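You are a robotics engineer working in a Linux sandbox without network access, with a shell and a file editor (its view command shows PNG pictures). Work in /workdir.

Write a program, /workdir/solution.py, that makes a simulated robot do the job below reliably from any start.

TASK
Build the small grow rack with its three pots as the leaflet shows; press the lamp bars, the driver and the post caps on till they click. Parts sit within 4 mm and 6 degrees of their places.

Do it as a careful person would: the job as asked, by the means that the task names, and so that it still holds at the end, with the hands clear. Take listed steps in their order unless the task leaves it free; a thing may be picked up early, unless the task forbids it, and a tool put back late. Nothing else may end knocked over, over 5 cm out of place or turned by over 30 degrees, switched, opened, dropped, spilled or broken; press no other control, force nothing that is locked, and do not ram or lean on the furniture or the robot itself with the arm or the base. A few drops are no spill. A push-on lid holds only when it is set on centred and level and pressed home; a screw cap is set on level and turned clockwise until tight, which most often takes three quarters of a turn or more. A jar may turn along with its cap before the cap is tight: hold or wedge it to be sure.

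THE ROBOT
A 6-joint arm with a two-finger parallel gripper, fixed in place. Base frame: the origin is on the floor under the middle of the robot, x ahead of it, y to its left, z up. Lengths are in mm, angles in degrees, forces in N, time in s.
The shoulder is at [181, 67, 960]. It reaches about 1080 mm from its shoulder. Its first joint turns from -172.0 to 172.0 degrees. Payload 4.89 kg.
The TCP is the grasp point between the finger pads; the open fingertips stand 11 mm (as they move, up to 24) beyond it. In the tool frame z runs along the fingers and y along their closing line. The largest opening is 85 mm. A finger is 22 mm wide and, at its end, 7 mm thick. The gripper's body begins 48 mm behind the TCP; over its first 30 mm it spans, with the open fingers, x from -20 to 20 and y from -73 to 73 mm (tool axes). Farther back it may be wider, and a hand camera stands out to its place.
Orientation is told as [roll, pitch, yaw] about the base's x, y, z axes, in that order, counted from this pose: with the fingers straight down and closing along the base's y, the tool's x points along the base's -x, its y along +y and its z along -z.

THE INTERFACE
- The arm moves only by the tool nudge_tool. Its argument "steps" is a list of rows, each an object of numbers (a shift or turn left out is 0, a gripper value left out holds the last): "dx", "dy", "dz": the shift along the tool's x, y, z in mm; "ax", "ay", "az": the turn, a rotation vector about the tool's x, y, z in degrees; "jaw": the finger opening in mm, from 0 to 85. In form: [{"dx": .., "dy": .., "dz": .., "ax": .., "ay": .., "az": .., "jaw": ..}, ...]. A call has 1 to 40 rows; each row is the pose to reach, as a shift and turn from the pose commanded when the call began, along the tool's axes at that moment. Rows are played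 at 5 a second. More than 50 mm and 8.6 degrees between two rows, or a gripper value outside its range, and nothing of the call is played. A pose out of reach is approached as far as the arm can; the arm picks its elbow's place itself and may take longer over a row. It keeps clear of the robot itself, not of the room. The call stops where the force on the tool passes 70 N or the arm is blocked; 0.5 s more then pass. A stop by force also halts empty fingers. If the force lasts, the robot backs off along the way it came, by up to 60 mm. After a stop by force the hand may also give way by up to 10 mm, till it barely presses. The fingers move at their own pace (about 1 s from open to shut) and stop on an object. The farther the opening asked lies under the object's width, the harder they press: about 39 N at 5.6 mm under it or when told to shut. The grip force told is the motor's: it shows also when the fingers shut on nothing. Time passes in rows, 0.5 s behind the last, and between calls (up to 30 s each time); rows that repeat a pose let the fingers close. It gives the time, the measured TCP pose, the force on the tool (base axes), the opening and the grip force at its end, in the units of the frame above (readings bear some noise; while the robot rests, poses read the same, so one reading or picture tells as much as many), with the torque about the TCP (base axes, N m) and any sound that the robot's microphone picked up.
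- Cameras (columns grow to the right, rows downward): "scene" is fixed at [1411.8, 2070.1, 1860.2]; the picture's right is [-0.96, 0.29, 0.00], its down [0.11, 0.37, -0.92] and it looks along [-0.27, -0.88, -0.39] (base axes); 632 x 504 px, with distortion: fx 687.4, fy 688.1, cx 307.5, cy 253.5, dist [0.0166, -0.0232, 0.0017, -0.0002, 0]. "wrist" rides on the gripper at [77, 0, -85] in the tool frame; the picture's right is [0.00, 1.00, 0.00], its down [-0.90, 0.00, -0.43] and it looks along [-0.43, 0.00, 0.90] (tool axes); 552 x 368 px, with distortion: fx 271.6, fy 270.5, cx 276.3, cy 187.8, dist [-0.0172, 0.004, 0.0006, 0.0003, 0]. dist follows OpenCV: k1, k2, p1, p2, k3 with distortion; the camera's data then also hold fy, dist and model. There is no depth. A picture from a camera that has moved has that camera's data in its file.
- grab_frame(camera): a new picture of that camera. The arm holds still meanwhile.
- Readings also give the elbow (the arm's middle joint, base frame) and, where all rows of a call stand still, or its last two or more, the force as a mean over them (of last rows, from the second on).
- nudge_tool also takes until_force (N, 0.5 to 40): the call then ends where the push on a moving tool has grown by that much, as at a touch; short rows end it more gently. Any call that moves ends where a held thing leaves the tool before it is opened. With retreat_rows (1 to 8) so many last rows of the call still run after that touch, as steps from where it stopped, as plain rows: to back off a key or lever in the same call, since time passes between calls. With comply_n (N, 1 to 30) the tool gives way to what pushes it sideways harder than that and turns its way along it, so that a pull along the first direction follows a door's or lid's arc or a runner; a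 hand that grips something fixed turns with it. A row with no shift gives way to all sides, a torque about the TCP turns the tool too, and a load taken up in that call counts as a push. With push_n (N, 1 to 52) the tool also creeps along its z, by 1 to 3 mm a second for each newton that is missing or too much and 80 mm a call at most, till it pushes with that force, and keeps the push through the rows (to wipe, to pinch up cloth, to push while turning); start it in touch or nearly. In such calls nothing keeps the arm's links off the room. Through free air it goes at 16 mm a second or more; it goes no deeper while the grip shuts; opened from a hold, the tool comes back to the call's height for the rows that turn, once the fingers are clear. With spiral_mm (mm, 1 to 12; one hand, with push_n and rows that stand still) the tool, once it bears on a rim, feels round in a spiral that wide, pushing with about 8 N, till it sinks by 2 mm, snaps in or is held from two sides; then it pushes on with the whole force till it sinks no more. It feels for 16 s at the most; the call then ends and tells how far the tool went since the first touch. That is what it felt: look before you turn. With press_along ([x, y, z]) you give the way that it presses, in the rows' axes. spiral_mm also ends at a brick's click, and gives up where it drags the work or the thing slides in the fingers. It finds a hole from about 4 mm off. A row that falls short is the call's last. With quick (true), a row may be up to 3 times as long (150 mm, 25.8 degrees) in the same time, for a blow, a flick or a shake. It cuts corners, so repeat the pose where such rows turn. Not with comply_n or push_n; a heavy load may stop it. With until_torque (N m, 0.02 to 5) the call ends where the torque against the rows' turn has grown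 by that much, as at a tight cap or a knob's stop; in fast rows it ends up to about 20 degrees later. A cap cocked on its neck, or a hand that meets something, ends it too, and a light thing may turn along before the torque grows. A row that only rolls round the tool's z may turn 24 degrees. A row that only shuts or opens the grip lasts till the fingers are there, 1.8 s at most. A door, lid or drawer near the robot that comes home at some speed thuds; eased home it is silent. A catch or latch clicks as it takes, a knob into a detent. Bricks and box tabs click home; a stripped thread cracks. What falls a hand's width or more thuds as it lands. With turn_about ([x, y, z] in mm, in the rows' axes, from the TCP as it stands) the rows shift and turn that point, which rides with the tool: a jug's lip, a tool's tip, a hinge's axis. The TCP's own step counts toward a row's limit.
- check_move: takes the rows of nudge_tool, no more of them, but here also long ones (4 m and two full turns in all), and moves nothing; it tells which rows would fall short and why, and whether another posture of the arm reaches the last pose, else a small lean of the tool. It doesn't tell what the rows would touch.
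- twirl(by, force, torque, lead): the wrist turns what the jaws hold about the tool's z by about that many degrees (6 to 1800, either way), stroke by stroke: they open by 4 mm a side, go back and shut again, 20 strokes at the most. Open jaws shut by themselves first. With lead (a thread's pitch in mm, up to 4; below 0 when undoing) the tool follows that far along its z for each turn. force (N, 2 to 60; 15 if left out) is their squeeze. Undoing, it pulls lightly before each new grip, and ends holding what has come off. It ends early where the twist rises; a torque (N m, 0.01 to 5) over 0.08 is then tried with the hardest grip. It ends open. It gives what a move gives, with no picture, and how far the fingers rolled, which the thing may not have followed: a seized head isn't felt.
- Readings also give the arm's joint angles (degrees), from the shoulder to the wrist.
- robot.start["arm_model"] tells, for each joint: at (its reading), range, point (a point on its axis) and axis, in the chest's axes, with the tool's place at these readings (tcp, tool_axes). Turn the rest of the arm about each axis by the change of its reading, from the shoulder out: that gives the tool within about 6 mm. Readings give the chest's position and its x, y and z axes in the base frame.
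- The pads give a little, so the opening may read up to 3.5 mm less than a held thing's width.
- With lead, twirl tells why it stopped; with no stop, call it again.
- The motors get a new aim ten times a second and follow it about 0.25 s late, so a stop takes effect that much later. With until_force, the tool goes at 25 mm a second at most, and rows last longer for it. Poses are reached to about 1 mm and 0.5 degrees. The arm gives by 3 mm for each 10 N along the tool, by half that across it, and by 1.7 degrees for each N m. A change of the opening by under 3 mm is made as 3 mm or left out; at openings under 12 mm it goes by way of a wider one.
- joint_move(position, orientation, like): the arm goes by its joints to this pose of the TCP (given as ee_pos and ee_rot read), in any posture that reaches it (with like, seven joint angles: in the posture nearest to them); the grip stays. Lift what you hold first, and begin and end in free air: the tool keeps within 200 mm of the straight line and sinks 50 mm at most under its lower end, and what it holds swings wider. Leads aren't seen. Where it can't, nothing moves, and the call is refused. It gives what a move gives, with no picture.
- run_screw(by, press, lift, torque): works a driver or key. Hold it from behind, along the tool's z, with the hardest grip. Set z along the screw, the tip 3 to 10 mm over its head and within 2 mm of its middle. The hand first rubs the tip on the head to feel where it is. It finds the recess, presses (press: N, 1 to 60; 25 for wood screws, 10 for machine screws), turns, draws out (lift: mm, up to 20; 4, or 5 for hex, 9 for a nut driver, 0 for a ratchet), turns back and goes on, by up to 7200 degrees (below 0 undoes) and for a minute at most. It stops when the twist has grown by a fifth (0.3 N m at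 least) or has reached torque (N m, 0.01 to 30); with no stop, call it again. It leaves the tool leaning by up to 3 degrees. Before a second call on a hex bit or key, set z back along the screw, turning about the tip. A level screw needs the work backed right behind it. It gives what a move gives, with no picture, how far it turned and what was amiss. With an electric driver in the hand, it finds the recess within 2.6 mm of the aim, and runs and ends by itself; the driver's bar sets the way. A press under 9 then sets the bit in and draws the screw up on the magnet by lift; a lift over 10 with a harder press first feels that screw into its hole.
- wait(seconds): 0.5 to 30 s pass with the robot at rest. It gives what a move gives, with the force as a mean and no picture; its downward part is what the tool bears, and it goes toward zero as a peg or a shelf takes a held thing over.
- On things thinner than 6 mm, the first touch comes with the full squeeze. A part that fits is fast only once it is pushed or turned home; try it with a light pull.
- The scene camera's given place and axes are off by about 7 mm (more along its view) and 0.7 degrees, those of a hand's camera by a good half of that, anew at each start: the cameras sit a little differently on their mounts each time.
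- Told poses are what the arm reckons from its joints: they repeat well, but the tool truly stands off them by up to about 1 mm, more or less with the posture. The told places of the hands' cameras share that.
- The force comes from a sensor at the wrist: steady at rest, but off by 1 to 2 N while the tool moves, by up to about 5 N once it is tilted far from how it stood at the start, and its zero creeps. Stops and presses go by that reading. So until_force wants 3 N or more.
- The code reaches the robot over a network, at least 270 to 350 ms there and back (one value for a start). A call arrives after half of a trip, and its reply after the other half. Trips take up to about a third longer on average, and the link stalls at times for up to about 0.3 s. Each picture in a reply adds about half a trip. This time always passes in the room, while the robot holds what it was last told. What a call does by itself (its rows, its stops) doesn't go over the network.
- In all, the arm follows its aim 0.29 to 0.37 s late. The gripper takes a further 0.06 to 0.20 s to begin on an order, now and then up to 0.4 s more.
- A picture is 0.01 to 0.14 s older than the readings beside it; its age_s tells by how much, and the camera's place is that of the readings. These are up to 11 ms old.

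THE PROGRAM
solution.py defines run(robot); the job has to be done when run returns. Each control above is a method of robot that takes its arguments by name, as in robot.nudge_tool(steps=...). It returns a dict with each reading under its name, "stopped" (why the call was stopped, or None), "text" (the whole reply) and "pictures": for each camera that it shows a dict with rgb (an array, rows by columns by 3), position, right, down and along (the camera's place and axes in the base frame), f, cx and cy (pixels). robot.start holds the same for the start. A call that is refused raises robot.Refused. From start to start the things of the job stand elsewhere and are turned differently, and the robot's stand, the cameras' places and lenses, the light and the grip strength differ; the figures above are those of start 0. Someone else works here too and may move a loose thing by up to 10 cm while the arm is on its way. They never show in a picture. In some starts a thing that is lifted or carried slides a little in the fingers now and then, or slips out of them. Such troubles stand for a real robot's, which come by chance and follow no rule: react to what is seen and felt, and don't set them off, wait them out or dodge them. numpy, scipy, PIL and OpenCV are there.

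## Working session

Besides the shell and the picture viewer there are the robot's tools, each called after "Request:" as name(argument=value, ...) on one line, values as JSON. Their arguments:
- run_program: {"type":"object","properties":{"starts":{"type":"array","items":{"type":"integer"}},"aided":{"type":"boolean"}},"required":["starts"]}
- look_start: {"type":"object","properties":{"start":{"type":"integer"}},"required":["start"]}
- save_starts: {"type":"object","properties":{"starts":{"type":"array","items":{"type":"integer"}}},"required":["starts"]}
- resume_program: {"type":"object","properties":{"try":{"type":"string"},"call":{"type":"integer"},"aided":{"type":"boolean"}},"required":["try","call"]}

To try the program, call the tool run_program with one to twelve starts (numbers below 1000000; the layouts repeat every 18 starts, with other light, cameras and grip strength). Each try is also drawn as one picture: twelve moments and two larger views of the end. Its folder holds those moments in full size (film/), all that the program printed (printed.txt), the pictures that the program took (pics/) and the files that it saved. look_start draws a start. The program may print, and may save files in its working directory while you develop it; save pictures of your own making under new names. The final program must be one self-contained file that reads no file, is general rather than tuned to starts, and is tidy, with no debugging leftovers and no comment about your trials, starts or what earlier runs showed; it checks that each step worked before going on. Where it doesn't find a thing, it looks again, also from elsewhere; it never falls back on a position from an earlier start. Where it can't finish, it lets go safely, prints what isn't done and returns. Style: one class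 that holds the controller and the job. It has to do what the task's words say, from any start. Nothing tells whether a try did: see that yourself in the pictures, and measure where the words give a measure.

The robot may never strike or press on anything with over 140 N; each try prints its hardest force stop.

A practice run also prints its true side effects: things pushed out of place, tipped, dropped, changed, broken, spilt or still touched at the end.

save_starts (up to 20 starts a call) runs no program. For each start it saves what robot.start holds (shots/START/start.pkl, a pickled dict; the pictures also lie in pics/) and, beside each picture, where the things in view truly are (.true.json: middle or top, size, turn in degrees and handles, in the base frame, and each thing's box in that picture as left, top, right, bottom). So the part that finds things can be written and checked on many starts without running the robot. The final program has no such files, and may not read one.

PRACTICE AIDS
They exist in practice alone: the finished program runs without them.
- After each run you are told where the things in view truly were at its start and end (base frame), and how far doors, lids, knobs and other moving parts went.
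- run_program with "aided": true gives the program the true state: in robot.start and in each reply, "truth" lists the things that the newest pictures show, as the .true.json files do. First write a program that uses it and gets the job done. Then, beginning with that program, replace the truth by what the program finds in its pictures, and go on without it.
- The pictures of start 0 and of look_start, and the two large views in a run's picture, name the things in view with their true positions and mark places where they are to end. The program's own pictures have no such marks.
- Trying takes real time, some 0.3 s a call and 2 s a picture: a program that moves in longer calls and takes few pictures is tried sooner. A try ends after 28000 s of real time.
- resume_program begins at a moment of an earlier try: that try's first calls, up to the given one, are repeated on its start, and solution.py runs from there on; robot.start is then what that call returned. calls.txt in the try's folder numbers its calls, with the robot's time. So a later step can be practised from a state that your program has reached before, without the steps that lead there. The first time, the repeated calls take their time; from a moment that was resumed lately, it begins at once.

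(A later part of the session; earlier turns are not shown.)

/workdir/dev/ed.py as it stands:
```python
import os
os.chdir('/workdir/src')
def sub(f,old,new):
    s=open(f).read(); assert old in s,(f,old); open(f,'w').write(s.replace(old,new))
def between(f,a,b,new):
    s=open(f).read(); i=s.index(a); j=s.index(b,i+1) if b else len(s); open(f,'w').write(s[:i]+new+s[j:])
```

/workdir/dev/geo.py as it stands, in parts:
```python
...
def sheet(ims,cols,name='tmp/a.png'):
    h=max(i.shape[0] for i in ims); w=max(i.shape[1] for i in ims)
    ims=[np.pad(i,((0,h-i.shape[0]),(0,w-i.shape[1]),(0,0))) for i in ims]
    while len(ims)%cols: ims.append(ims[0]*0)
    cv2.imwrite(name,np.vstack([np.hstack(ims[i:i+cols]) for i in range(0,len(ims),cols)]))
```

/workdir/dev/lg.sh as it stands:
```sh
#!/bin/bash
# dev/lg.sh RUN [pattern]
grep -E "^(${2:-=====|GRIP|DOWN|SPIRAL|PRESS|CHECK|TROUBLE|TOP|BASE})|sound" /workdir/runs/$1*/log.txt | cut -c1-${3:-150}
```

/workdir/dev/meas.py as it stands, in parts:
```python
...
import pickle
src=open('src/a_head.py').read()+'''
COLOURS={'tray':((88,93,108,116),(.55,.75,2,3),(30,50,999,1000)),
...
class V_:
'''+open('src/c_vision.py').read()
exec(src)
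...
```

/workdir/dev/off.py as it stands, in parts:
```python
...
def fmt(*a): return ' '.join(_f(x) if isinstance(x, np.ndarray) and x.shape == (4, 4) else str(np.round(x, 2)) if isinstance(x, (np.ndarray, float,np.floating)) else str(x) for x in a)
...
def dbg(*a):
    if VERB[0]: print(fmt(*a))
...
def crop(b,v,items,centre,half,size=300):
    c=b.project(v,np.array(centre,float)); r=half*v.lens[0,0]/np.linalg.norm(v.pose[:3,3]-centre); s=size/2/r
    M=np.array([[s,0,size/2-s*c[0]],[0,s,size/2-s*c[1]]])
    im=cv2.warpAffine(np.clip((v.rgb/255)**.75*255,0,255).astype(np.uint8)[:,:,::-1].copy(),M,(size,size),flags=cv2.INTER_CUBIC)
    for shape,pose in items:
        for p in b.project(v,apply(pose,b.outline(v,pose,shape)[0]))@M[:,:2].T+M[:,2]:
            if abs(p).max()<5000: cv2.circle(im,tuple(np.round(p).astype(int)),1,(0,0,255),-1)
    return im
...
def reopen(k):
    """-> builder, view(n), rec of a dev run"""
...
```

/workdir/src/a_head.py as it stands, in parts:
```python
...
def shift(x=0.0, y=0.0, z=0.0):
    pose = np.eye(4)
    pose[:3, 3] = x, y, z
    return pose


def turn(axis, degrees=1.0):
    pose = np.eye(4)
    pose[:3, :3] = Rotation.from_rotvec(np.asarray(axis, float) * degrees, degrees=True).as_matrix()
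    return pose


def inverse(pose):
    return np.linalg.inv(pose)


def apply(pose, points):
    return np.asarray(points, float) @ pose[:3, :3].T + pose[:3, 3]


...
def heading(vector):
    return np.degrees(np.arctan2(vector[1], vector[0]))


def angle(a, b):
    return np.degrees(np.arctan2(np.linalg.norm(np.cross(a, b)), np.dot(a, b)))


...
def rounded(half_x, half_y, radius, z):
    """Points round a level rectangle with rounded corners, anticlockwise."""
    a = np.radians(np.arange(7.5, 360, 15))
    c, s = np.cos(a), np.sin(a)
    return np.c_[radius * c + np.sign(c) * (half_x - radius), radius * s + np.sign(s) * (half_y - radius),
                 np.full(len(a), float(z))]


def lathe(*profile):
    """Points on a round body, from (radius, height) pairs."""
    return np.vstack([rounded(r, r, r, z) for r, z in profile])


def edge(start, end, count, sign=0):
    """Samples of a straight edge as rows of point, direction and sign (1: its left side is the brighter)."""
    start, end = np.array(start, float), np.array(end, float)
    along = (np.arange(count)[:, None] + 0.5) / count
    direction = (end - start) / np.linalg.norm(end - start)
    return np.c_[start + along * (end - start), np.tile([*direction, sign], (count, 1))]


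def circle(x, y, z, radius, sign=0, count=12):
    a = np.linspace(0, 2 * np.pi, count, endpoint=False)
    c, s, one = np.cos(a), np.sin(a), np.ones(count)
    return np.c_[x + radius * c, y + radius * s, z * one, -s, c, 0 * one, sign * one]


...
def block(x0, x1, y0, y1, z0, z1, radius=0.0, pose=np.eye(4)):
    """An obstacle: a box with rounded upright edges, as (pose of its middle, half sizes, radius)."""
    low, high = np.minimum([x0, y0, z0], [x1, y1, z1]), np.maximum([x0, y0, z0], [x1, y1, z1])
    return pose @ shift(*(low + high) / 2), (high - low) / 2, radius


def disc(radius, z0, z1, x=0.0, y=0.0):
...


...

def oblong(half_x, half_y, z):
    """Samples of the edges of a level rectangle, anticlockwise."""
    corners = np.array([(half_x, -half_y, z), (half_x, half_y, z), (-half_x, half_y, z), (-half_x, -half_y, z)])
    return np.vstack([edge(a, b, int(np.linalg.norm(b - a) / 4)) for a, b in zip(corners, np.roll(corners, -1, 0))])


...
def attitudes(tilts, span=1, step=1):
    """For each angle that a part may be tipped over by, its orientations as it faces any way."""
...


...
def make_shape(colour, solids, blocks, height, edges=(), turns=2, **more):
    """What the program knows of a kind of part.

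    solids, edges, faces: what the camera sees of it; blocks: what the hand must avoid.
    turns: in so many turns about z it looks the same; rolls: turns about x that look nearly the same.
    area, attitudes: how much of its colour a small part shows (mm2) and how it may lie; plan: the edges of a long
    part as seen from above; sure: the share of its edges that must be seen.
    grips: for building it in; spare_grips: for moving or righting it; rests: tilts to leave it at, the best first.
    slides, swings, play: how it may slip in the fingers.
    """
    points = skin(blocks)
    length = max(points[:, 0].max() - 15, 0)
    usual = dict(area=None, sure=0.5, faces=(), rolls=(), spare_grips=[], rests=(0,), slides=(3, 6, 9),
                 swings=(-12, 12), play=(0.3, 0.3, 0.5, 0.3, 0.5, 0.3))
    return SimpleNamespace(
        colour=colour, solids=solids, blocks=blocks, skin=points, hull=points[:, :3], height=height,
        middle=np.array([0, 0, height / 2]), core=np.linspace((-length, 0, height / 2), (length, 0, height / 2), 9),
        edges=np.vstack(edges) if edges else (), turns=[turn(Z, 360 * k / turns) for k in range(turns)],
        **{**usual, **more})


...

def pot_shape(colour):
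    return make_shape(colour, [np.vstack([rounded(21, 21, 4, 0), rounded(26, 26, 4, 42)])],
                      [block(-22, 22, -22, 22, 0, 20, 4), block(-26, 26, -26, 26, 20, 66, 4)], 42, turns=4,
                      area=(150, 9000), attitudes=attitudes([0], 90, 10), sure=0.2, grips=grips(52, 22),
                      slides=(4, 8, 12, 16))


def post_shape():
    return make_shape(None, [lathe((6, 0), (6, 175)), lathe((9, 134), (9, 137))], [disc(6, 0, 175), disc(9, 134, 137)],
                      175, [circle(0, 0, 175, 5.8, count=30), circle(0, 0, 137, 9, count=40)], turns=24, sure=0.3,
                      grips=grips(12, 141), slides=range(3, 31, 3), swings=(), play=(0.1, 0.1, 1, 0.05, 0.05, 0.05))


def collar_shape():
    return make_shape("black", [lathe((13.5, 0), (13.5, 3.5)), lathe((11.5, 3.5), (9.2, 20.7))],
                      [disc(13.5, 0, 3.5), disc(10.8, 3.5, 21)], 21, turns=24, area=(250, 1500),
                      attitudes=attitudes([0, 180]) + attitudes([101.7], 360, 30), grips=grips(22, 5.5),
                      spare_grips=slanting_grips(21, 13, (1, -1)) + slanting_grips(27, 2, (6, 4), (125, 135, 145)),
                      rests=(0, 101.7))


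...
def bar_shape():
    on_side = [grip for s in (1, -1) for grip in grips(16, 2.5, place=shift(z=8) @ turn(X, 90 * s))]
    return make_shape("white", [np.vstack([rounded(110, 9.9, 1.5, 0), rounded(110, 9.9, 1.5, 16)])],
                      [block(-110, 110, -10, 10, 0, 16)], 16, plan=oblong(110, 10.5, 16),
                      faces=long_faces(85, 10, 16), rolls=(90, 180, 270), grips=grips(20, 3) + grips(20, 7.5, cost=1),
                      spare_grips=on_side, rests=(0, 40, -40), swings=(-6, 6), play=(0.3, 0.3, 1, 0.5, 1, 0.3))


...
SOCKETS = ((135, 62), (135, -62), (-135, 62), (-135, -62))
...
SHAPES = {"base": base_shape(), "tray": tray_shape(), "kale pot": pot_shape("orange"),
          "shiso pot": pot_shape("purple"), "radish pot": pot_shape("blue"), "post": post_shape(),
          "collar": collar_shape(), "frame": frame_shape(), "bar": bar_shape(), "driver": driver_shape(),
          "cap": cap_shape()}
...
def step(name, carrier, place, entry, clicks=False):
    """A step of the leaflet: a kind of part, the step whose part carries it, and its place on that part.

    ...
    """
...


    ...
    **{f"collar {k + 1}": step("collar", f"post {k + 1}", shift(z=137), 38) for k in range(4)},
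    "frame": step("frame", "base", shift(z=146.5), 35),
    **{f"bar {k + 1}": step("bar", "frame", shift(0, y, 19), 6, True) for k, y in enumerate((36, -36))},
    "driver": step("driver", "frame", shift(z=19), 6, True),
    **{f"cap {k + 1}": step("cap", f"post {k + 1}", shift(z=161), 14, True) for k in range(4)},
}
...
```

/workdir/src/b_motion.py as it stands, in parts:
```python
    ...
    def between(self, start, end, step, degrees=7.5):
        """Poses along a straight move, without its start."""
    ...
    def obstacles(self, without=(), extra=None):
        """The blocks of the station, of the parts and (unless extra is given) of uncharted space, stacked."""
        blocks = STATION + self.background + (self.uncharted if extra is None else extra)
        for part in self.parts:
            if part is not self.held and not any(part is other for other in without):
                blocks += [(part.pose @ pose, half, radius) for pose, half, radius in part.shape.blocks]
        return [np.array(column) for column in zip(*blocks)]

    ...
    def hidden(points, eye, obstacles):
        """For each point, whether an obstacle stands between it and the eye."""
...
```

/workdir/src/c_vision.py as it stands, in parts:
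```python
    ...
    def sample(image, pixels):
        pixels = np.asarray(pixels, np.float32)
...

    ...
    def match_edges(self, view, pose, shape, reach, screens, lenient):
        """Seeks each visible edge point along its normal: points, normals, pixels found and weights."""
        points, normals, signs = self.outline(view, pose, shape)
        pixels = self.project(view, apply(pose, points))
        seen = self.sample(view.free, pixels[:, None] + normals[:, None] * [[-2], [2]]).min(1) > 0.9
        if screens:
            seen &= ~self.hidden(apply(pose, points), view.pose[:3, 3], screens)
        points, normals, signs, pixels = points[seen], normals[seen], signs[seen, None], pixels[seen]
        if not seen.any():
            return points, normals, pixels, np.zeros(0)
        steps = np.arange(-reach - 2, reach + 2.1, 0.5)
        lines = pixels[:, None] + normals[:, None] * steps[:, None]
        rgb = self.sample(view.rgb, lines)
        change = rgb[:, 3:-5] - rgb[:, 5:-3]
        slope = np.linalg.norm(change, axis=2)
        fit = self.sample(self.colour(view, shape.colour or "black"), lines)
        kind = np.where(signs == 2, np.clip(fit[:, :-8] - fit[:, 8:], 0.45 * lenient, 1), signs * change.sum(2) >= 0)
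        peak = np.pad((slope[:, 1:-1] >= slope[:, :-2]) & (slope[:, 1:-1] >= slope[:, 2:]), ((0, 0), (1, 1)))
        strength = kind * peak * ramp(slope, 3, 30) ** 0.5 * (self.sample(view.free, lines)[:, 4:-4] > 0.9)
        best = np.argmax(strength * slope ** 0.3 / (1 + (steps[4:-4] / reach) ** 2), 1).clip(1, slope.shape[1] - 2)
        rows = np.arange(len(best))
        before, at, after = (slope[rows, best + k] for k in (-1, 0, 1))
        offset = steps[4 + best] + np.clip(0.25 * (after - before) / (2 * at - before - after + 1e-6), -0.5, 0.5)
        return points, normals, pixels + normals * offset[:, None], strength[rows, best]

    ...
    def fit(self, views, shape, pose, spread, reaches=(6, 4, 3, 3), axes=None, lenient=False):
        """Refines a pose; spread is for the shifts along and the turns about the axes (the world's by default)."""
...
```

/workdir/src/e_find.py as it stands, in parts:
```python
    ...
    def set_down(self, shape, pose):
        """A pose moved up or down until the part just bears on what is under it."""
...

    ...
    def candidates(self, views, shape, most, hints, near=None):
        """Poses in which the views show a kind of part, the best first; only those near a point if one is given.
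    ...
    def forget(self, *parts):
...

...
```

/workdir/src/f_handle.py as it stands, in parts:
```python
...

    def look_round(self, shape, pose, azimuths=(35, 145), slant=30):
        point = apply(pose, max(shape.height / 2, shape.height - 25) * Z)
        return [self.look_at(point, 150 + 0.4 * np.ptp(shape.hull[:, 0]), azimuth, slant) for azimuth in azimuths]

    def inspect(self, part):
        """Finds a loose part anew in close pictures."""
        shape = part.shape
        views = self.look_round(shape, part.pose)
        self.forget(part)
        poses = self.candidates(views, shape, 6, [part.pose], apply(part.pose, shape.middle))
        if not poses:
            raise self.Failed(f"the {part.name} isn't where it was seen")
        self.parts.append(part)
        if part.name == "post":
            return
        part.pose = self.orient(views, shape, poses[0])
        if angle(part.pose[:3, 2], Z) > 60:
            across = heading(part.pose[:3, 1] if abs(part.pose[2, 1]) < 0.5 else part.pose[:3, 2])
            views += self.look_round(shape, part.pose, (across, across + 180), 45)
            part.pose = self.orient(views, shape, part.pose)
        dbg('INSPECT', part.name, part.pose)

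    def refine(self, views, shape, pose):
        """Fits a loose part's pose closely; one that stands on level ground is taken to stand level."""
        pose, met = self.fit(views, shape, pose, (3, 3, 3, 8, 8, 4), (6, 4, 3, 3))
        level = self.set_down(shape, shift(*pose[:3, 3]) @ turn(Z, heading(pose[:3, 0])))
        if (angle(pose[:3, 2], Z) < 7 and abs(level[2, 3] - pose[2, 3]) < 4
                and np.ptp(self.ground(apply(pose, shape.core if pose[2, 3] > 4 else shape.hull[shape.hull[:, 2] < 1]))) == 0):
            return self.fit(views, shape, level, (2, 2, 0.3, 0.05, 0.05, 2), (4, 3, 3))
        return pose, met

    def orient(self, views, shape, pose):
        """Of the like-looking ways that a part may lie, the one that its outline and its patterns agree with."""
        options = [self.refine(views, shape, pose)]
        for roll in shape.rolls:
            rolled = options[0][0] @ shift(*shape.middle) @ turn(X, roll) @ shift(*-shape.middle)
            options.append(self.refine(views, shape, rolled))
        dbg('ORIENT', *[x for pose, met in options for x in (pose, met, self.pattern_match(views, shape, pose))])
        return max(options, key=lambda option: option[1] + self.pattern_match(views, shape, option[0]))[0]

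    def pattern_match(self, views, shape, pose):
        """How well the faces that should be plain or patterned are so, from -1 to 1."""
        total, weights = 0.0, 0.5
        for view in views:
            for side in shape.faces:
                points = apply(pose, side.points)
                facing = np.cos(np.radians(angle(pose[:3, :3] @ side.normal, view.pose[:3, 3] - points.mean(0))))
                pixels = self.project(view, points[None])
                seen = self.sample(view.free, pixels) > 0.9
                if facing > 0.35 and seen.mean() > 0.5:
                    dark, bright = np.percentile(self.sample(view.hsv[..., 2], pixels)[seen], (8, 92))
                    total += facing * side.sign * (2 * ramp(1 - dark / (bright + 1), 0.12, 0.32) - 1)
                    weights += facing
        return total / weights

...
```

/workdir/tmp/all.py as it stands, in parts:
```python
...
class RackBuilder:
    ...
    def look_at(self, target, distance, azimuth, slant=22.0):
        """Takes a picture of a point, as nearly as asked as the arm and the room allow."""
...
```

```bash
cd /workdir && dev/lg.sh 015 "=====|GRIP|DOWN|PRESS|CHECK|TROUBLE|BASE" 190 | sed 's/-0\.0/0/g; s/0\.0/0/g; s/  */ /g' | cut -c1-170; grep -A14 "^===== bar" runs/015*/log.txt | head -0; awk '/^===== bar/{n++} n==1' runs/015*/log.txt | grep -vE "pic$" | sed -n '4,16p' | cut -c1-230
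```

```text
===== tray [0 0 24.0|0 0 0]
GRIP tray [01 -0.15 0.58] [-0.85 06 0.21] [0.99 0.7 0.24 0.25 0.7 0.87]
GRIP tray [ 03 -0.13 0.51] [-0.19 0.17 05] [1. 0.67 0.4 0.24 0.41 0.49]
DOWN tray [0.1 0.8 -0.9|0.1 0.2 -0.2]
BASE [-0.1 -0.1 0|0 0 0] 0.96
CHECK tray [0 0 24.0|0 0 0] [0.8 0.2 23.9|0 0 -0.3] 0.93 [0.8 0.3 23.6|1.2 -0.1 -0.3] 0.94
===== kale pot [-73.2 0.5 27.9|0 0 -0.3]
GRIP kale pot [-0.31 -0.29 -0.18] [-0. 0.21 03] [ 0.49 0.35 0.1 01 -0. 08 09]
GRIP kale pot [-0.14 -0.23 03] [ 01 04 04] [0.54 0.29 0.14 07 0.1 09 0.16]
DOWN kale pot [-0.1 -0.2 0.6|0.1 -0.2 0.2]
BASE [0 -0.1 0|0 0 0] 0.95
CHECK kale pot [-73.2 0.5 27.9|0 0 89.7] [-73.5 3.4 28.3|0 0 90.2] 0.19 [-72.8 -0.1 27.2|0.1 0.4 89.3] 0.18
===== shiso pot [0.8 0.2 27.9|0 0 -0.3]
GRIP shiso pot [-0.5 -0.22 -0.54] [ 02 0.15 06] [ 0.49 0.32 0. 01 05 07 06]
GRIP shiso pot [-0.31 -0.23 -0.41] [01 07 03] [0.6 0.32 08 04 04 0.14 0.12]
DOWN shiso pot [0.1 0 0.4|0.1 0 -0.3]
BASE [-0.2 0.1 0|0 0 0] 0.96
CHECK shiso pot [0.8 0.2 27.9|0 0 179.7] [0.2 2.9 28.0|0 0 -179.4] 0.24 [-0.1 0.2 27.7|-0.3 -1.2 -179.6] 0.24
===== radish pot [74.8 -0.2 28.0|0 0 -0.3]
GRIP radish pot [-0.51 -0.15 -0.61] [02 09 04] [ 0.63 0.48 0.21 01 0. 02 09]
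GRIP radish pot [-0.29 -0.15 05] [02 06 0. ] [0.45 0.13 0.13 02 07 0.14 0.12]
DOWN radish pot [0.3 0.1 0.1|-0.1 0 0.1]
BASE [0 0.2 0|0 0 0] 0.93
CHECK radish pot [74.8 -0.2 28.0|0 0 179.7] [74.2 1.6 28.1|0 0 -179.4] 0.16 [73.6 1.9 28.7|-4.0 -1.5 -179.6] 0.21
===== post [135.1 62.1 6.0|0 0 0]
GRIP post [ 03 08 1.85] [-0. -0. -0.] [0.9 0.77 0.77 0.54 0.57 0.57 0.59 0.56 0.53 0.41 0.45]
GRIP post [ 07 -0.58 2.01] [ 07 01 -0. ] [0.59 0.72 0.65 0.49 0.41 0.45 0.44 0.41 0.42 0.41 0.41]
DOWN post [0.3 -0.2 -1.9|0 0 0]
BASE [-0.4 0.1 0|0 0 0.2] 0.9
CHECK post [135.1 62.1 6.0|0 0 90] [134.6 62.0 4.6|0.1 0.1 90] 0.79 [134.0 61.9 4.5|0.3 0.1 89.5] 0.79
===== post [134.8 -61.5 6.0|0 0 0.2]
GRIP post [ 04 04 1.7 ] [ 0. -0. -0.] [0.81 0.76 0.68 0.54 0.61 0.57 0.63 0.61 0.6 0.53 0.51]
GRIP post [-0. 0. -1.05] [01 01 0. ] [0.69 0.68 0.57 0.5 0.5 0.5 0.47 0.49 0.46 0.41 0.44]
DOWN post [0.8 0.1 1.0|0 0 0.2]
BASE [-0.2 0.3 0|0 0 0.1] 0.88
CHECK post [134.8 -61.5 6.0|0 0 90.2] [136.0 -62.2 5.0|-0.5 0.2 90.2] 0.77 [139.3 -63.8 6.5|-2.0 0.8 90.8] 0.76
===== post [-135.3 62.2 6.0|0 0 0.1]
GRIP post [ 03 -0.14 1.5 ] [ 01 -0. -0. ] [0.83 0.76 0.6 0.57 0.6 0.61 0.6 0.55 0.57 0.51 0.51]
GRIP post [01 01 1.51] [-0. -0. 0.] [0.77 0.66 0.51 0.49 0.56 0.49 0.45 0.46 0.43 0.36 0.41]
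DOWN post [0.6 0.2 -1.6|-0.1 0 -0.1]
BASE [-0.2 -0.3 0|0 0 0.1] 0.86
CHECK post [-135.3 62.2 6.0|0 0 90.1] [-135.8 62.3 4.6|0.3 -0.4 90.1] 0.78 [-137.0 63.0 4.6|0.7 -0.7 90.4] 0.79
===== post [-135.1 -62.5 6.0|0 0 0.1]
GRIP post [ 03 -0.12 1.7 ] [ 01 -0. -0. ] [0.85 0.75 0.57 0.59 0.59 0.59 0.62 0.6 0.64 0.54 0.52]
GRIP post [ 02 -0.13 1.28] [ 02 -0. -0. ] [0.75 0.67 0.58 0.53 0.55 0.57 0.55 0.52 0.51 0.45 0.46]
DOWN post [0.1 -0.3 -1.5|0 0 -0.1]
BASE [0.3 -0.2 0|0 0 0.1] 0.86
CHECK post [-135.1 -62.5 6.0|0 0 90.1] [-135.1 -62.6 4.7|0 0 90.1] 0.83 [-135.4 -62.5 4.6|0.1 0 90.7] 0.83
===== collar [134.8 62.2 141.6|0.1 0.1 90]
GRIP collar [-0.1 -0.13 06] [ 0. 04 0. ] [ 0.97 0.85 -0.12 -0.12 0.45 0.76]
GRIP collar [09 -0.1 06] [ 0. 03 -0. ] [ 0.88 0.76 03 -0. 0.31 0.67]
DOWN collar [0.5 -0.3 1.6|0.2 0.1 -0.1]
BASE [-0.3 0 0|0 0 0.2] 0.88
CHECK collar [134.8 62.2 141.6|0.1 0.1 90] [134.9 62.1 142.8|0.1 0.1 90.2] 0.94 [134.9 62.1 143.1|0.8 -0.9 90.9] 0.93
===== collar [134.8 -61.7 142.0|0.5 -0.2 -89.8]
GRIP collar [ 01 -0.17 0.13] [ 0. 03 -0. ] [ 0.99 0.88 -0.12 -0.12 0.38 0.82]
GRIP collar [ 03 -0.18 0.11] [ 0. 02 -0. ] [0.93 0.77 0.18 0.11 0.55 0.75]
DOWN collar [0.4 0.1 0.9|-0.2 -0.1 -0.1]
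BASE [0 0.3 0|0 0 0.1] 0.87
CHECK collar [134.8 -61.7 142.0|-0.5 0.2 90.2] [135.3 -61.5 142.7|-0.5 0.2 90.3] 0.83 [135.1 -61.5 143.0|1.0 -0.7 90.9] 0.84
===== collar [-135.0 61.4 141.6|-0.3 0.4 -89.9]
GRIP collar [-0.17 -0.16 -0.22] [ 0. 04 0. ] [ 0.95 0.88 -0.12 -0.12 0.46 0.82]
GRIP collar [-0.15 -0.14 -0.16] [ 0. 04 -0. ] [0.91 0.78 08 02 0.46 0.7 ]
DOWN collar [-0.2 0.6 1.6|0.1 0 -0.1]
BASE [0 -0.3 0|0 0 0] 0.8
CHECK collar [-135.0 61.4 141.6|0.3 -0.4 90.1] [-135.1 61.2 142.8|0.3 -0.4 90] 0.94 [-135.1 61.2 143.0|0.3 -0.6 89.7] 0.93
===== collar [-135.1 -62.6 141.7|0 0 -89.9]
GRIP collar [-0.22 -0.17 -0.22] [-0. 06 -0. ] [ 1. 0.88 -0.12 -0.12 0.41 0.79]
GRIP collar [-0.18 -0.18 -0.21] [-0. 04 -0. ] [0.96 0.83 0.15 0.1 0.51 0.73]
DOWN collar [0.2 -0.4 1.5|-0.2 0 0.2]
BASE [0.2 -0.3 0|0 0 0] 0.85
CHECK collar [-135.1 -62.6 141.7|0 0 90.1] [-134.7 -62.2 142.9|0 0 90.2] 0.92 [-134.6 -62.3 143.2|-0.2 -0.1 90.9] 0.93
===== frame [0.2 -0.3 146.5|0 0 0]
GRIP frame [ 04 -0.3 -0.89] [ 03 -0.36 08] [0.81 0.35 0.26 0.21 0.17 0.52 0.37 0.11]
GRIP frame [-0.27 -0.38 -0.46] [ 0.17 -0.57 07] [0.86 0.54 0.3 0.34 0.22 0.55 0.35 0.24]
DOWN frame [0.2 -0.3 -0.9|0 -0.5 0.1]
BASE [0.1 -0.2 0|0 0 0.1] 0.86
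CHECK frame [0.2 -0.3 146.5|0 0 0] [0.9 -0.4 145.0|0 0 0.1] 0.86 [0.9 -0.4 145.0|0 0 0.1] 0.86
===== bar [0.8 35.6 164.0|0 0 0.1]
TROUBLE the fingers missed the bar
===== bar [0.8 35.6 164.0|0 0 0.1]
TROUBLE the fingers missed the bar
candidates [0.4 -128.9 6.4|5.2 -0.2 -0.1] 0.87 [0.4 -129.1 5.8|3.0 -0.1 -0.0] 0.87
ORIENT [0.6 -123.8 2.3|17.7 -1.0 -0.4] 0.87 -0.39 [0.4 -119.9 18.5|118.8 0.0 0.0] 0.95 0.32 [0.5 -129.1 18.5|-159.9 0.1 0.1] 0.87 0.42 [0.4 -133.9 10.8|-61.2 0.0 0.0] 0.95 0.32
  #341 t853.9 n24  [0.9 47.0 231.5|-0.1 -19.4 -89.8] w 85.2 g 0.1 F [ 0.6  0.2 -0.3]
  #343 t862.3 n34  [-0.1 -193.6 125.5|-0.0 -19.4 90.0] w 85.2 g 0.0 F [-0.7 -0.4  1. ]
ORIENT [0.4 -127.8 17.6|-162.0 0.1 0.0] 0.7 -0.22 [0.5 -134.6 10.3|-81.8 0.0 0.0] 0.71 0.05 [0.5 -121.7 3.0|25.5 0.1 0.1] 0.69 -0.23 [0.5 -118.7 12.6|98.2 0.0 0.0] 0.71 -0.06
INSPECT bar [0.5 -134.6 10.3|-81.8 0.0 0.0]
PLAN 5.82 [-0.0 -26.6 8.0|90.0 0.0 -180.0] [0.5 -134.6 10.3|-81.8 0.0 0.0] [205.1 -100.0 9.4|-40.0 0.0 90.0] 32 22
  #345 t866.5 n2  [-0.0 -193.7 125.5|-0.0 -19.4 90.0] w 32.5 g 0.1 F [-0.8 -0.2  1.1]
  #346 t870.6 n15  [0.8 -139.2 96.9|8.1 -0.1 -0.0] w 32.5 g 0.1 F [-0.5 -0.6 -0.3]
HOVER bar [0.5 -134.6 10.3|-81.8 0.0 0.0] [2.2 -134.8 10.4|-81.8 0.0 0.0] 0.52
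  #348 t872.6 n2  [1.0 -136.3 79.4|8.1 -0.1 -0.0] w 32.5 g 0.0 F [-0.3 -0.6  0.4]
  #349 t875.8 n11 {'until_force': 6} [0.6 -130.7 37.7|8.1 -0.1 -0.0] w 32.5 g 0.0 F [-0.4 -0.1  0.3]
  #350 t877.9 n2  [0.6 -130.7 37.7|8.1 -0.1 -0.0] w 20.7 g 35.7 F [-0.5 -0.4  0.3]
```

View /workdir/runs/015_start12/film.png

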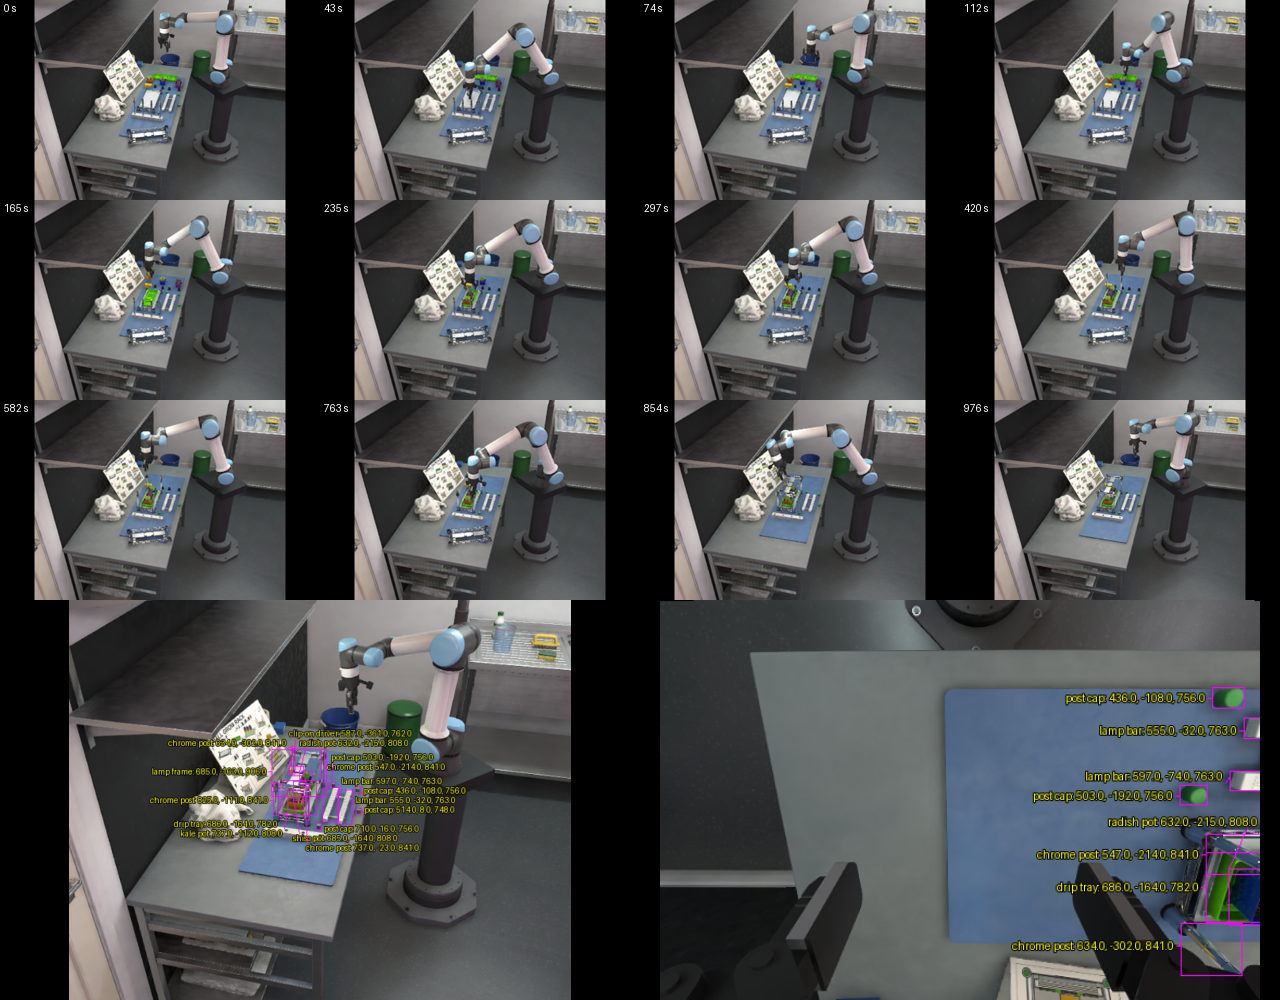

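```bash
cd /workdir && grep -B8 "^CHECK kale" runs/015*/log.txt | grep pic; grep -B8 "^CHECK radish" runs/015*/log.txt | grep pic; awk '/^===== bar/{n++} n==1' runs/015*/log.txt | grep pic | head -5; cat > dev/crop.py <<'EOF'
# dev/crop.py RUN "n:x,y,z,half[:shape:yaw:roll];..." [size cols] : crops round world points, optional overlay
exec(open('dev/off.py').read())
b,view,R=reopen(sys.argv[1]); size=int(sys.argv[3]) if len(sys.argv)>3 else 400; ims=[]
for w in sys.argv[2].split(';'):
    p=w.split(':'); v=view(int(p[0])); x,y,z,h=map(float,p[1].split(','))
    it=[]
    if len(p)>2:
        sh=SHAPES[p[2]]; q=list(map(float,p[3].split(','))); it=[(sh,shift(*q[:3])@turn(Z,q[3])@turn(X,q[4] if len(q)>4 else 0))]
    ims.append(crop(b,v,it,np.array([x,y,z]),h,size))
geo.sheet(ims,int(sys.argv[4]) if len(sys.argv)>4 else 3)
EOF
```

```text
  #85 pic
  #87 pic
  #131 pic
  #133 pic
  #338 pic
  #340 pic
  #342 pic
  #344 pic
  #347 pic
```

```bash
cd /workdir && python3 dev/crop.py 015 "338:60,-132,15,60:bar:0,-132,7,0;340:-60,-132,15,60:bar:0,-132,7,0;347:60,-132,15,50:bar:0,-132,7,0;85:-73,0,55,50:kale pot:-73.2,0,28,0;87:-73,0,55,50:kale pot:-73.2,0,28,0;131:74,0,55,50:radish pot:73.5,0,28,0" 400 3
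```

```text
(no output)
```

View /workdir/tmp/a.png

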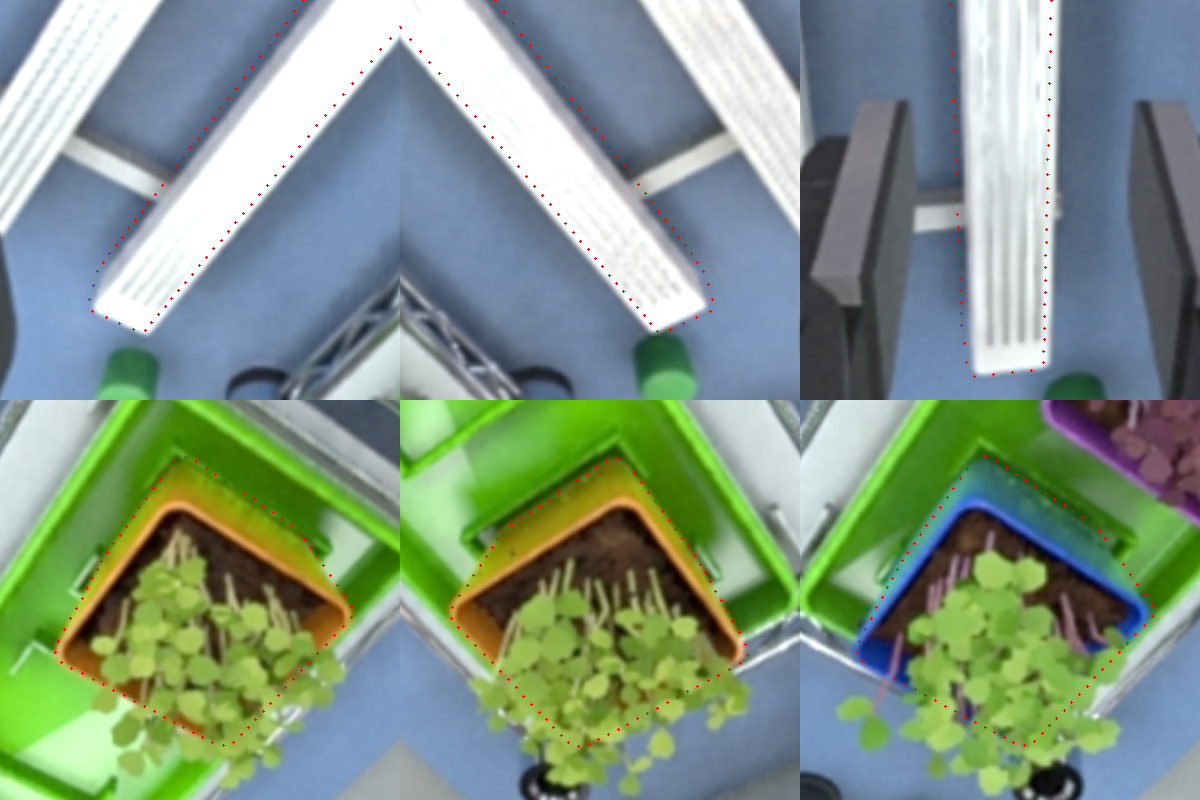

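```bash
cd /workdir && python3 - <<'EOF'
exec(open('dev/ed.py').read())
sub('a_head.py','''def oblong(half_x, half_y, z):
    """Samples of the edges of a level rectangle, anticlockwise."""
    corners = np.array([(half_x, -half_y, z), (half_x, half_y, z), (-half_x, half_y, z), (-half_x, -half_y, z)])
    return np.vstack([edge(a, b, int(np.linalg.norm(b - a) / 4)) for a, b in zip(corners, np.roll(corners, -1, 0))])
''','''def oblong(half_x, half_y, z, sign=0, share=1.0, pitch=4):
    """Samples of the middle share of the edges of a level rectangle, anticlockwise."""
    corners = np.array([(half_x, -half_y, z), (half_x, half_y, z), (-half_x, half_y, z), (-half_x, -half_y, z)])
    halves = (np.roll(corners, -1, 0) - corners) / 2
    return np.vstack([edge(a + half * (1 - share), a + half * (1 + share), int(2 * np.linalg.norm(half) / pitch), sign)
                      for a, half in zip(corners, halves)])


def stack(blocks):
    return [np.array(column) for column in zip(*blocks)]
''')
sub('b_motion.py','return [np.array(column) for column in zip(*blocks)]','return stack(blocks)')
between('a_head.py','def pot_shape','def collar_shape','''def pot_shape(colour):
    return make_shape(colour, [np.vstack([rounded(21, 21, 4, 0), rounded(26, 26, 4, 42)])],
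                      [block(-22, 22, -22, 22, 0, 20, 4), block(-26, 26, -26, 26, 20, 66, 4)], 42,
                      [oblong(24, 24, 42, -1, 0.85, 2)], turns=4, veil=stack([block(-21, 21, -21, 21, 48, 68)]),
                      area=(150, 9000), attitudes=attitudes([0], 90, 10), sure=0.2, grips=grips(52, 22),
                      slides=(4, 8, 12, 16))


def post_shape():
    return make_shape(None, [lathe((6, 0), (6, 174)), lathe((9, 133), (9, 136))], [disc(6, 0, 174), disc(9, 133, 137)],
                      174, [circle(0, 0, 174, 5.8, count=30), circle(0, 0, 136, 9, count=40)], turns=24, sure=0.3,
                      grips=grips(12, 141), slides=range(3, 31, 3), swings=(), play=(0.1, 0.1, 1, 0.05, 0.05, 0.05))


''')
sub('a_head.py','usual = dict(area=None,','usual = dict(veil=None, area=None,')
sub('a_head.py','solids, edges, faces: what the camera sees of it; blocks:','solids, edges, faces: what the camera sees of it; veil: what hides some of that; blocks:')
sub('c_vision.py','''        if screens:
''','''        if shape.veil:
            seen &= ~self.hidden(points, apply(inverse(pose), view.pose[:3, 3]), shape.veil)
        if screens:
''')
sub('a_head.py','rolls=(90, 180, 270), grips=grips(20, 3)','rolls=(90, 270), grips=grips(20, 3)')
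sub('a_head.py','shift(z=146.5), 35','shift(z=145.5), 35')
sub('a_head.py','''step("cap", f"post {k + 1}", shift(z=161), 14, True) for k in range(4)}''','''step("cap", "frame", shift(x, y, 21), 14, True) for k, (x, y) in enumerate(SOCKETS)}''')
between('f_handle.py','    def look_round','    def pattern_match','''    def look_round(self, shape, pose, azimuths=(35, 145), slant=30):
        point = apply(pose, max(shape.height / 2, shape.height - 25) * Z)
        return [self.look_at(point, 150 + 0.4 * np.ptp(shape.hull[:, 0]), azimuth, slant) for azimuth in azimuths]

    def inspect(self, part):
        """Finds a loose part anew in close pictures."""
        shape, middle = part.shape, apply(part.pose, part.shape.middle)
        views = self.look_round(shape, part.pose)
        if part.name != "post":
            views.append(self.look_at(middle, 160, 110, 0))
        self.forget(part)
        poses = self.candidates(views, shape, 6, [part.pose], middle)
        if not poses:
            raise self.Failed(f"the {part.name} isn't where it was seen")
        self.parts.append(part)
        if part.name == "post":
            return
        part.pose = self.orient(views, shape, poses[0])
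        if angle(part.pose[:3, 2], Z) > 60:
            across = heading(part.pose[:3, 1] if abs(part.pose[2, 1]) < 0.5 else part.pose[:3, 2])
            views += self.look_round(shape, part.pose, (across, across + 180), 45)
            part.pose = self.orient(views, shape, part.pose)
        dbg('INSPECT', part.name, part.pose)

    def refine(self, views, shape, pose):
        """Fits a loose part's pose closely; one that stands on level ground is taken to stand level."""
        pose, met = self.fit(views, shape, pose, (3, 3, 3, 5, 5, 4), (6, 4, 3, 3))
        level = self.set_down(shape, shift(*pose[:3, 3]) @ turn(Z, heading(pose[:3, 0])))
        if angle(pose[:3, 2], Z) < 8 and abs(level[2, 3] - pose[2, 3]) < 5:
            level, level_met = self.fit(views, shape, level, (2, 2, 0.3, 0.05, 0.05, 2), (4, 3, 3))
            if level_met > met - 0.06:
                return level, level_met
        return pose, met

    def orient(self, views, shape, pose):
        """Of the like-looking ways that a part may lie, the one that its outline and its patterns agree with."""
        options = [self.refine(views, shape, pose)]
        for roll in shape.rolls:
            rolled = options[0][0] @ shift(*shape.middle) @ turn(X, roll) @ shift(*-shape.middle)
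            options.append(self.refine(views, shape, rolled))
        dbg('ORIENT', *[x for pose, met in options for x in (pose, met, self.pattern_match(views, shape, pose))])
        return max(options, key=lambda option: option[1] + 0.15 * self.pattern_match(views, shape, option[0]))[0]

''')
sub('f_handle.py','''                if facing > 0.35 and seen.mean() > 0.5:''','''                seen &= self.sample(view.raw.min(2), pixels) < 245
                if facing > 0.35 and seen.mean() > 0.6:''')
EOF
python3 - <<'EOF'
exec(open('dev/off.py').read())
b,view,R=reopen('015')
for nm,ns,x in (('kale pot',(85,87),-73.2),('radish pot',(131,133),74.8)):
    vs=[view(n) for n in ns]
    for h in (23.5,24,24.5):
        SHAPES[nm].edges=oblong(h,h,42,-1,.85,2)
        print(nm,h,fmt(*b.fit(vs,SHAPES[nm],shift(x,0,28),(1.5, 1.5, 0.7, 0.1, 0.1, 2)),*b.fit(vs,SHAPES[nm],shift(x,0,28),(4, 4, 4, 6, 6, 4), (10, 6, 4, 3, 3))))
for f in R['fits']:
    if f[2]=='post' and f[6] and f[6][0]==(0.6, 0.6, 1, 0.4, 0.4, 0.01):
        vs=[view(n) for n in f[1]]; print(fmt(*b.fit(vs,SHAPES['post'],f[3],f[6][0])))
EOF
dev/build.sh
```

```text
kale pot 23.5 [-72.6 -0.2 25.7|0.0 -0.0 -0.3] 0.57 [-73.2 2.4 25.5|3.0 0.7 -0.2] 0.7
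kale pot 24 [-72.6 0.1 26.8|0.0 0.0 -0.3] 0.6 [-73.3 1.1 26.6|1.1 0.8 -0.0] 0.69
kale pot 24.5 [-72.6 0.3 27.9|-0.0 0.0 -0.3] 0.6 [-73.1 3.9 28.1|4.4 0.6 0.1] 0.68
radish pot 23.5 [74.7 -1.2 25.7|0.0 -0.0 -0.3] 0.55 [73.8 1.8 25.5|3.7 1.0 -0.1] 0.7
radish pot 24 [74.7 -1.0 26.8|0.0 -0.0 -0.3] 0.57 [74.3 3.0 26.9|5.0 0.5 -0.1] 0.67
radish pot 24.5 [74.7 -0.8 27.9|0.0 -0.0 -0.3] 0.61 [77.5 2.5 28.0|4.1 -3.1 -0.7] 0.69Traceback (most recent call last):
  File "<stdin>", line 9, in <module>
ValueError: The truth value of an array with more than one element is ambiguous. Use a.any() or a.all()
```

Request:
run_program(starts=[12])

```text
start 12: the program ran to its end; ended at 1066 s after 428 calls; force stops 0; side effects: none; picture: runs/016_start12/film.png
truly, at the start (base frame, mm): drip tray middle [382.0, -403.0, 758.0], turned -45.0 degrees; kale pot middle [535.0, -421.0, 780.0], turned 88.0 degrees; shiso pot middle [358.0, -222.0, 780.0], turned -46.0 degrees; radish pot middle [453.0, -332.0, 780.0], turned -132.0 degrees; chrome post middle [746.0, 81.0, 835.0], turned -135.0 degrees; tapered collar middle [390.0, -168.0, 758.0], turned 124.0 degrees; chrome post middle [792.0, 35.0, 835.0], turned -135.0 degrees; tapered collar middle [454.0, -225.0, 758.0], turned -135.0 degrees; chrome post middle [838.0, -11.0, 835.0], turned -135.0 degrees; tapered collar middle [496.0, -267.0, 758.0], turned -135.0 degrees; chrome post middle [884.0, -57.0, 835.0], turned -135.0 degrees; tapered collar middle [539.0, -322.0, 758.0], turned -64.0 degrees; lamp frame middle [906.0, 187.0, 760.0], turned 157.0 degrees; lamp bar middle [594.0, -71.0, 763.0], turned -135.0 degrees; lamp bar middle [555.0, -32.0, 763.0], turned -135.0 degrees; clip-on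 driver middle [587.0, -361.0, 762.0], turned -45.0 degrees
truly, at the end (base frame, mm): drip tray middle [686.0, -164.0, 782.0], turned -135.0 degrees; kale pot middle [736.0, -114.0, 808.0], turned 45.0 degrees; shiso pot middle [685.0, -165.0, 808.0], turned 45.0 degrees; radish pot middle [633.0, -215.0, 808.0], turned -45.0 degrees; chrome post middle [737.0, -23.0, 841.0], turned -135.0 degrees; chrome post middle [546.0, -214.0, 841.0], turned -135.0 degrees; chrome post middle [825.0, -111.0, 841.0], turned -135.0 degrees; chrome post middle [634.0, -302.0, 841.0], turned -136.0 degrees; lamp frame middle [686.0, -163.0, 906.0], turned 45.0 degrees; lamp bar middle [597.0, -74.0, 763.0], turned -136.0 degrees; lamp bar middle [555.0, -32.0, 763.0], turned -135.0 degrees; clip-on driver middle [587.0, -361.0, 762.0], turned -45.0 degrees; post cap middle [503.0, -192.0, 756.0], turned 147.0 degrees; post cap middle [710.0, 16.0, 756.0], turned -2.0 degrees; post cap middle [436.0, -108.0, 756.0], turned 65.0 degrees; post cap middle [514.0, 8.0, 748.0], turned 115.0 degrees
Trying again: the fingers missed the bar.
Trying again: the fingers missed the bar.
Traceback (most recent call last):
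  File "solution.py", line 1442, in run
    job(b, rec)
    ~~~^^^^^^^^
  File "solution.py", line 1450, in job
    b.build()
    ~~~~~~~^^
  File "solution.py", line 1409, in build
    raise self.Failed(label)
<run_path>.Failed: bar 1
```

```bash
cd /workdir && awk '/^===== bar/{n++} n==1' runs/016*/log.txt | grep -E "pic$|^[A-Zc]" | head -14 | cut -c1-260
```

```text
  #371 pic
  #373 pic
  #375 pic
candidates [0.9 -124.9 0.4|11.9 -2.5 -0.8] 0.86 [0.5 -129.2 6.0|3.3 0.0 -0.0] 0.79
ORIENT [1.9 -122.5 -2.7|16.0 -3.6 -1.4] 0.91 -0.25 [0.5 -119.5 14.6|98.9 -0.1 -0.0] 0.96 0.11 [0.5 -135.3 12.1|-81.1 -0.1 -0.0] 0.96 0.11
  #377 pic
  #379 pic
ORIENT [0.5 -119.8 15.4|99.1 0.1 0.0] 0.77 -0.0 [0.5 -130.0 23.8|-163.4 0.1 -0.0] 0.64 -0.06 [0.5 -125.4 8.4|16.6 0.1 -0.0] 0.64 -0.06
INSPECT bar [0.5 -119.8 15.4|99.1 0.1 0.0]
PLAN 6.57 [3.4 -27.9 8.0|90.0 0.0 -172.0] [0.5 -119.8 15.4|-99.1 -0.1 -180.0] [205.1 -100.0 9.4|-40.0 0.0 90.0] 32 22
  #382 pic
HOVER bar [0.5 -119.8 15.4|-99.1 -0.1 -180.0] [1.5 -119.2 15.4|-99.1 -0.1 -180.0] 0.5
TROUBLE the fingers missed the bar
  #390 pic
```

```bash
cd /workdir && python3 dev/crop.py 016 "371:70,-129,15,50:bar:0.5,-129.3,7,0;373:-70,-129,15,50:bar:0.5,-129.3,7,0;375:50,-129,15,40:bar:0.5,-129.3,7,0;377:50,-129,15,40:bar:0.5,-129.3,7,0;379:50,-129,15,40:bar:0.5,-129.3,7,0;375:50,-184,15,40:bar:0.5,-184,7,0" 400 3
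```

```text
(no output)
```

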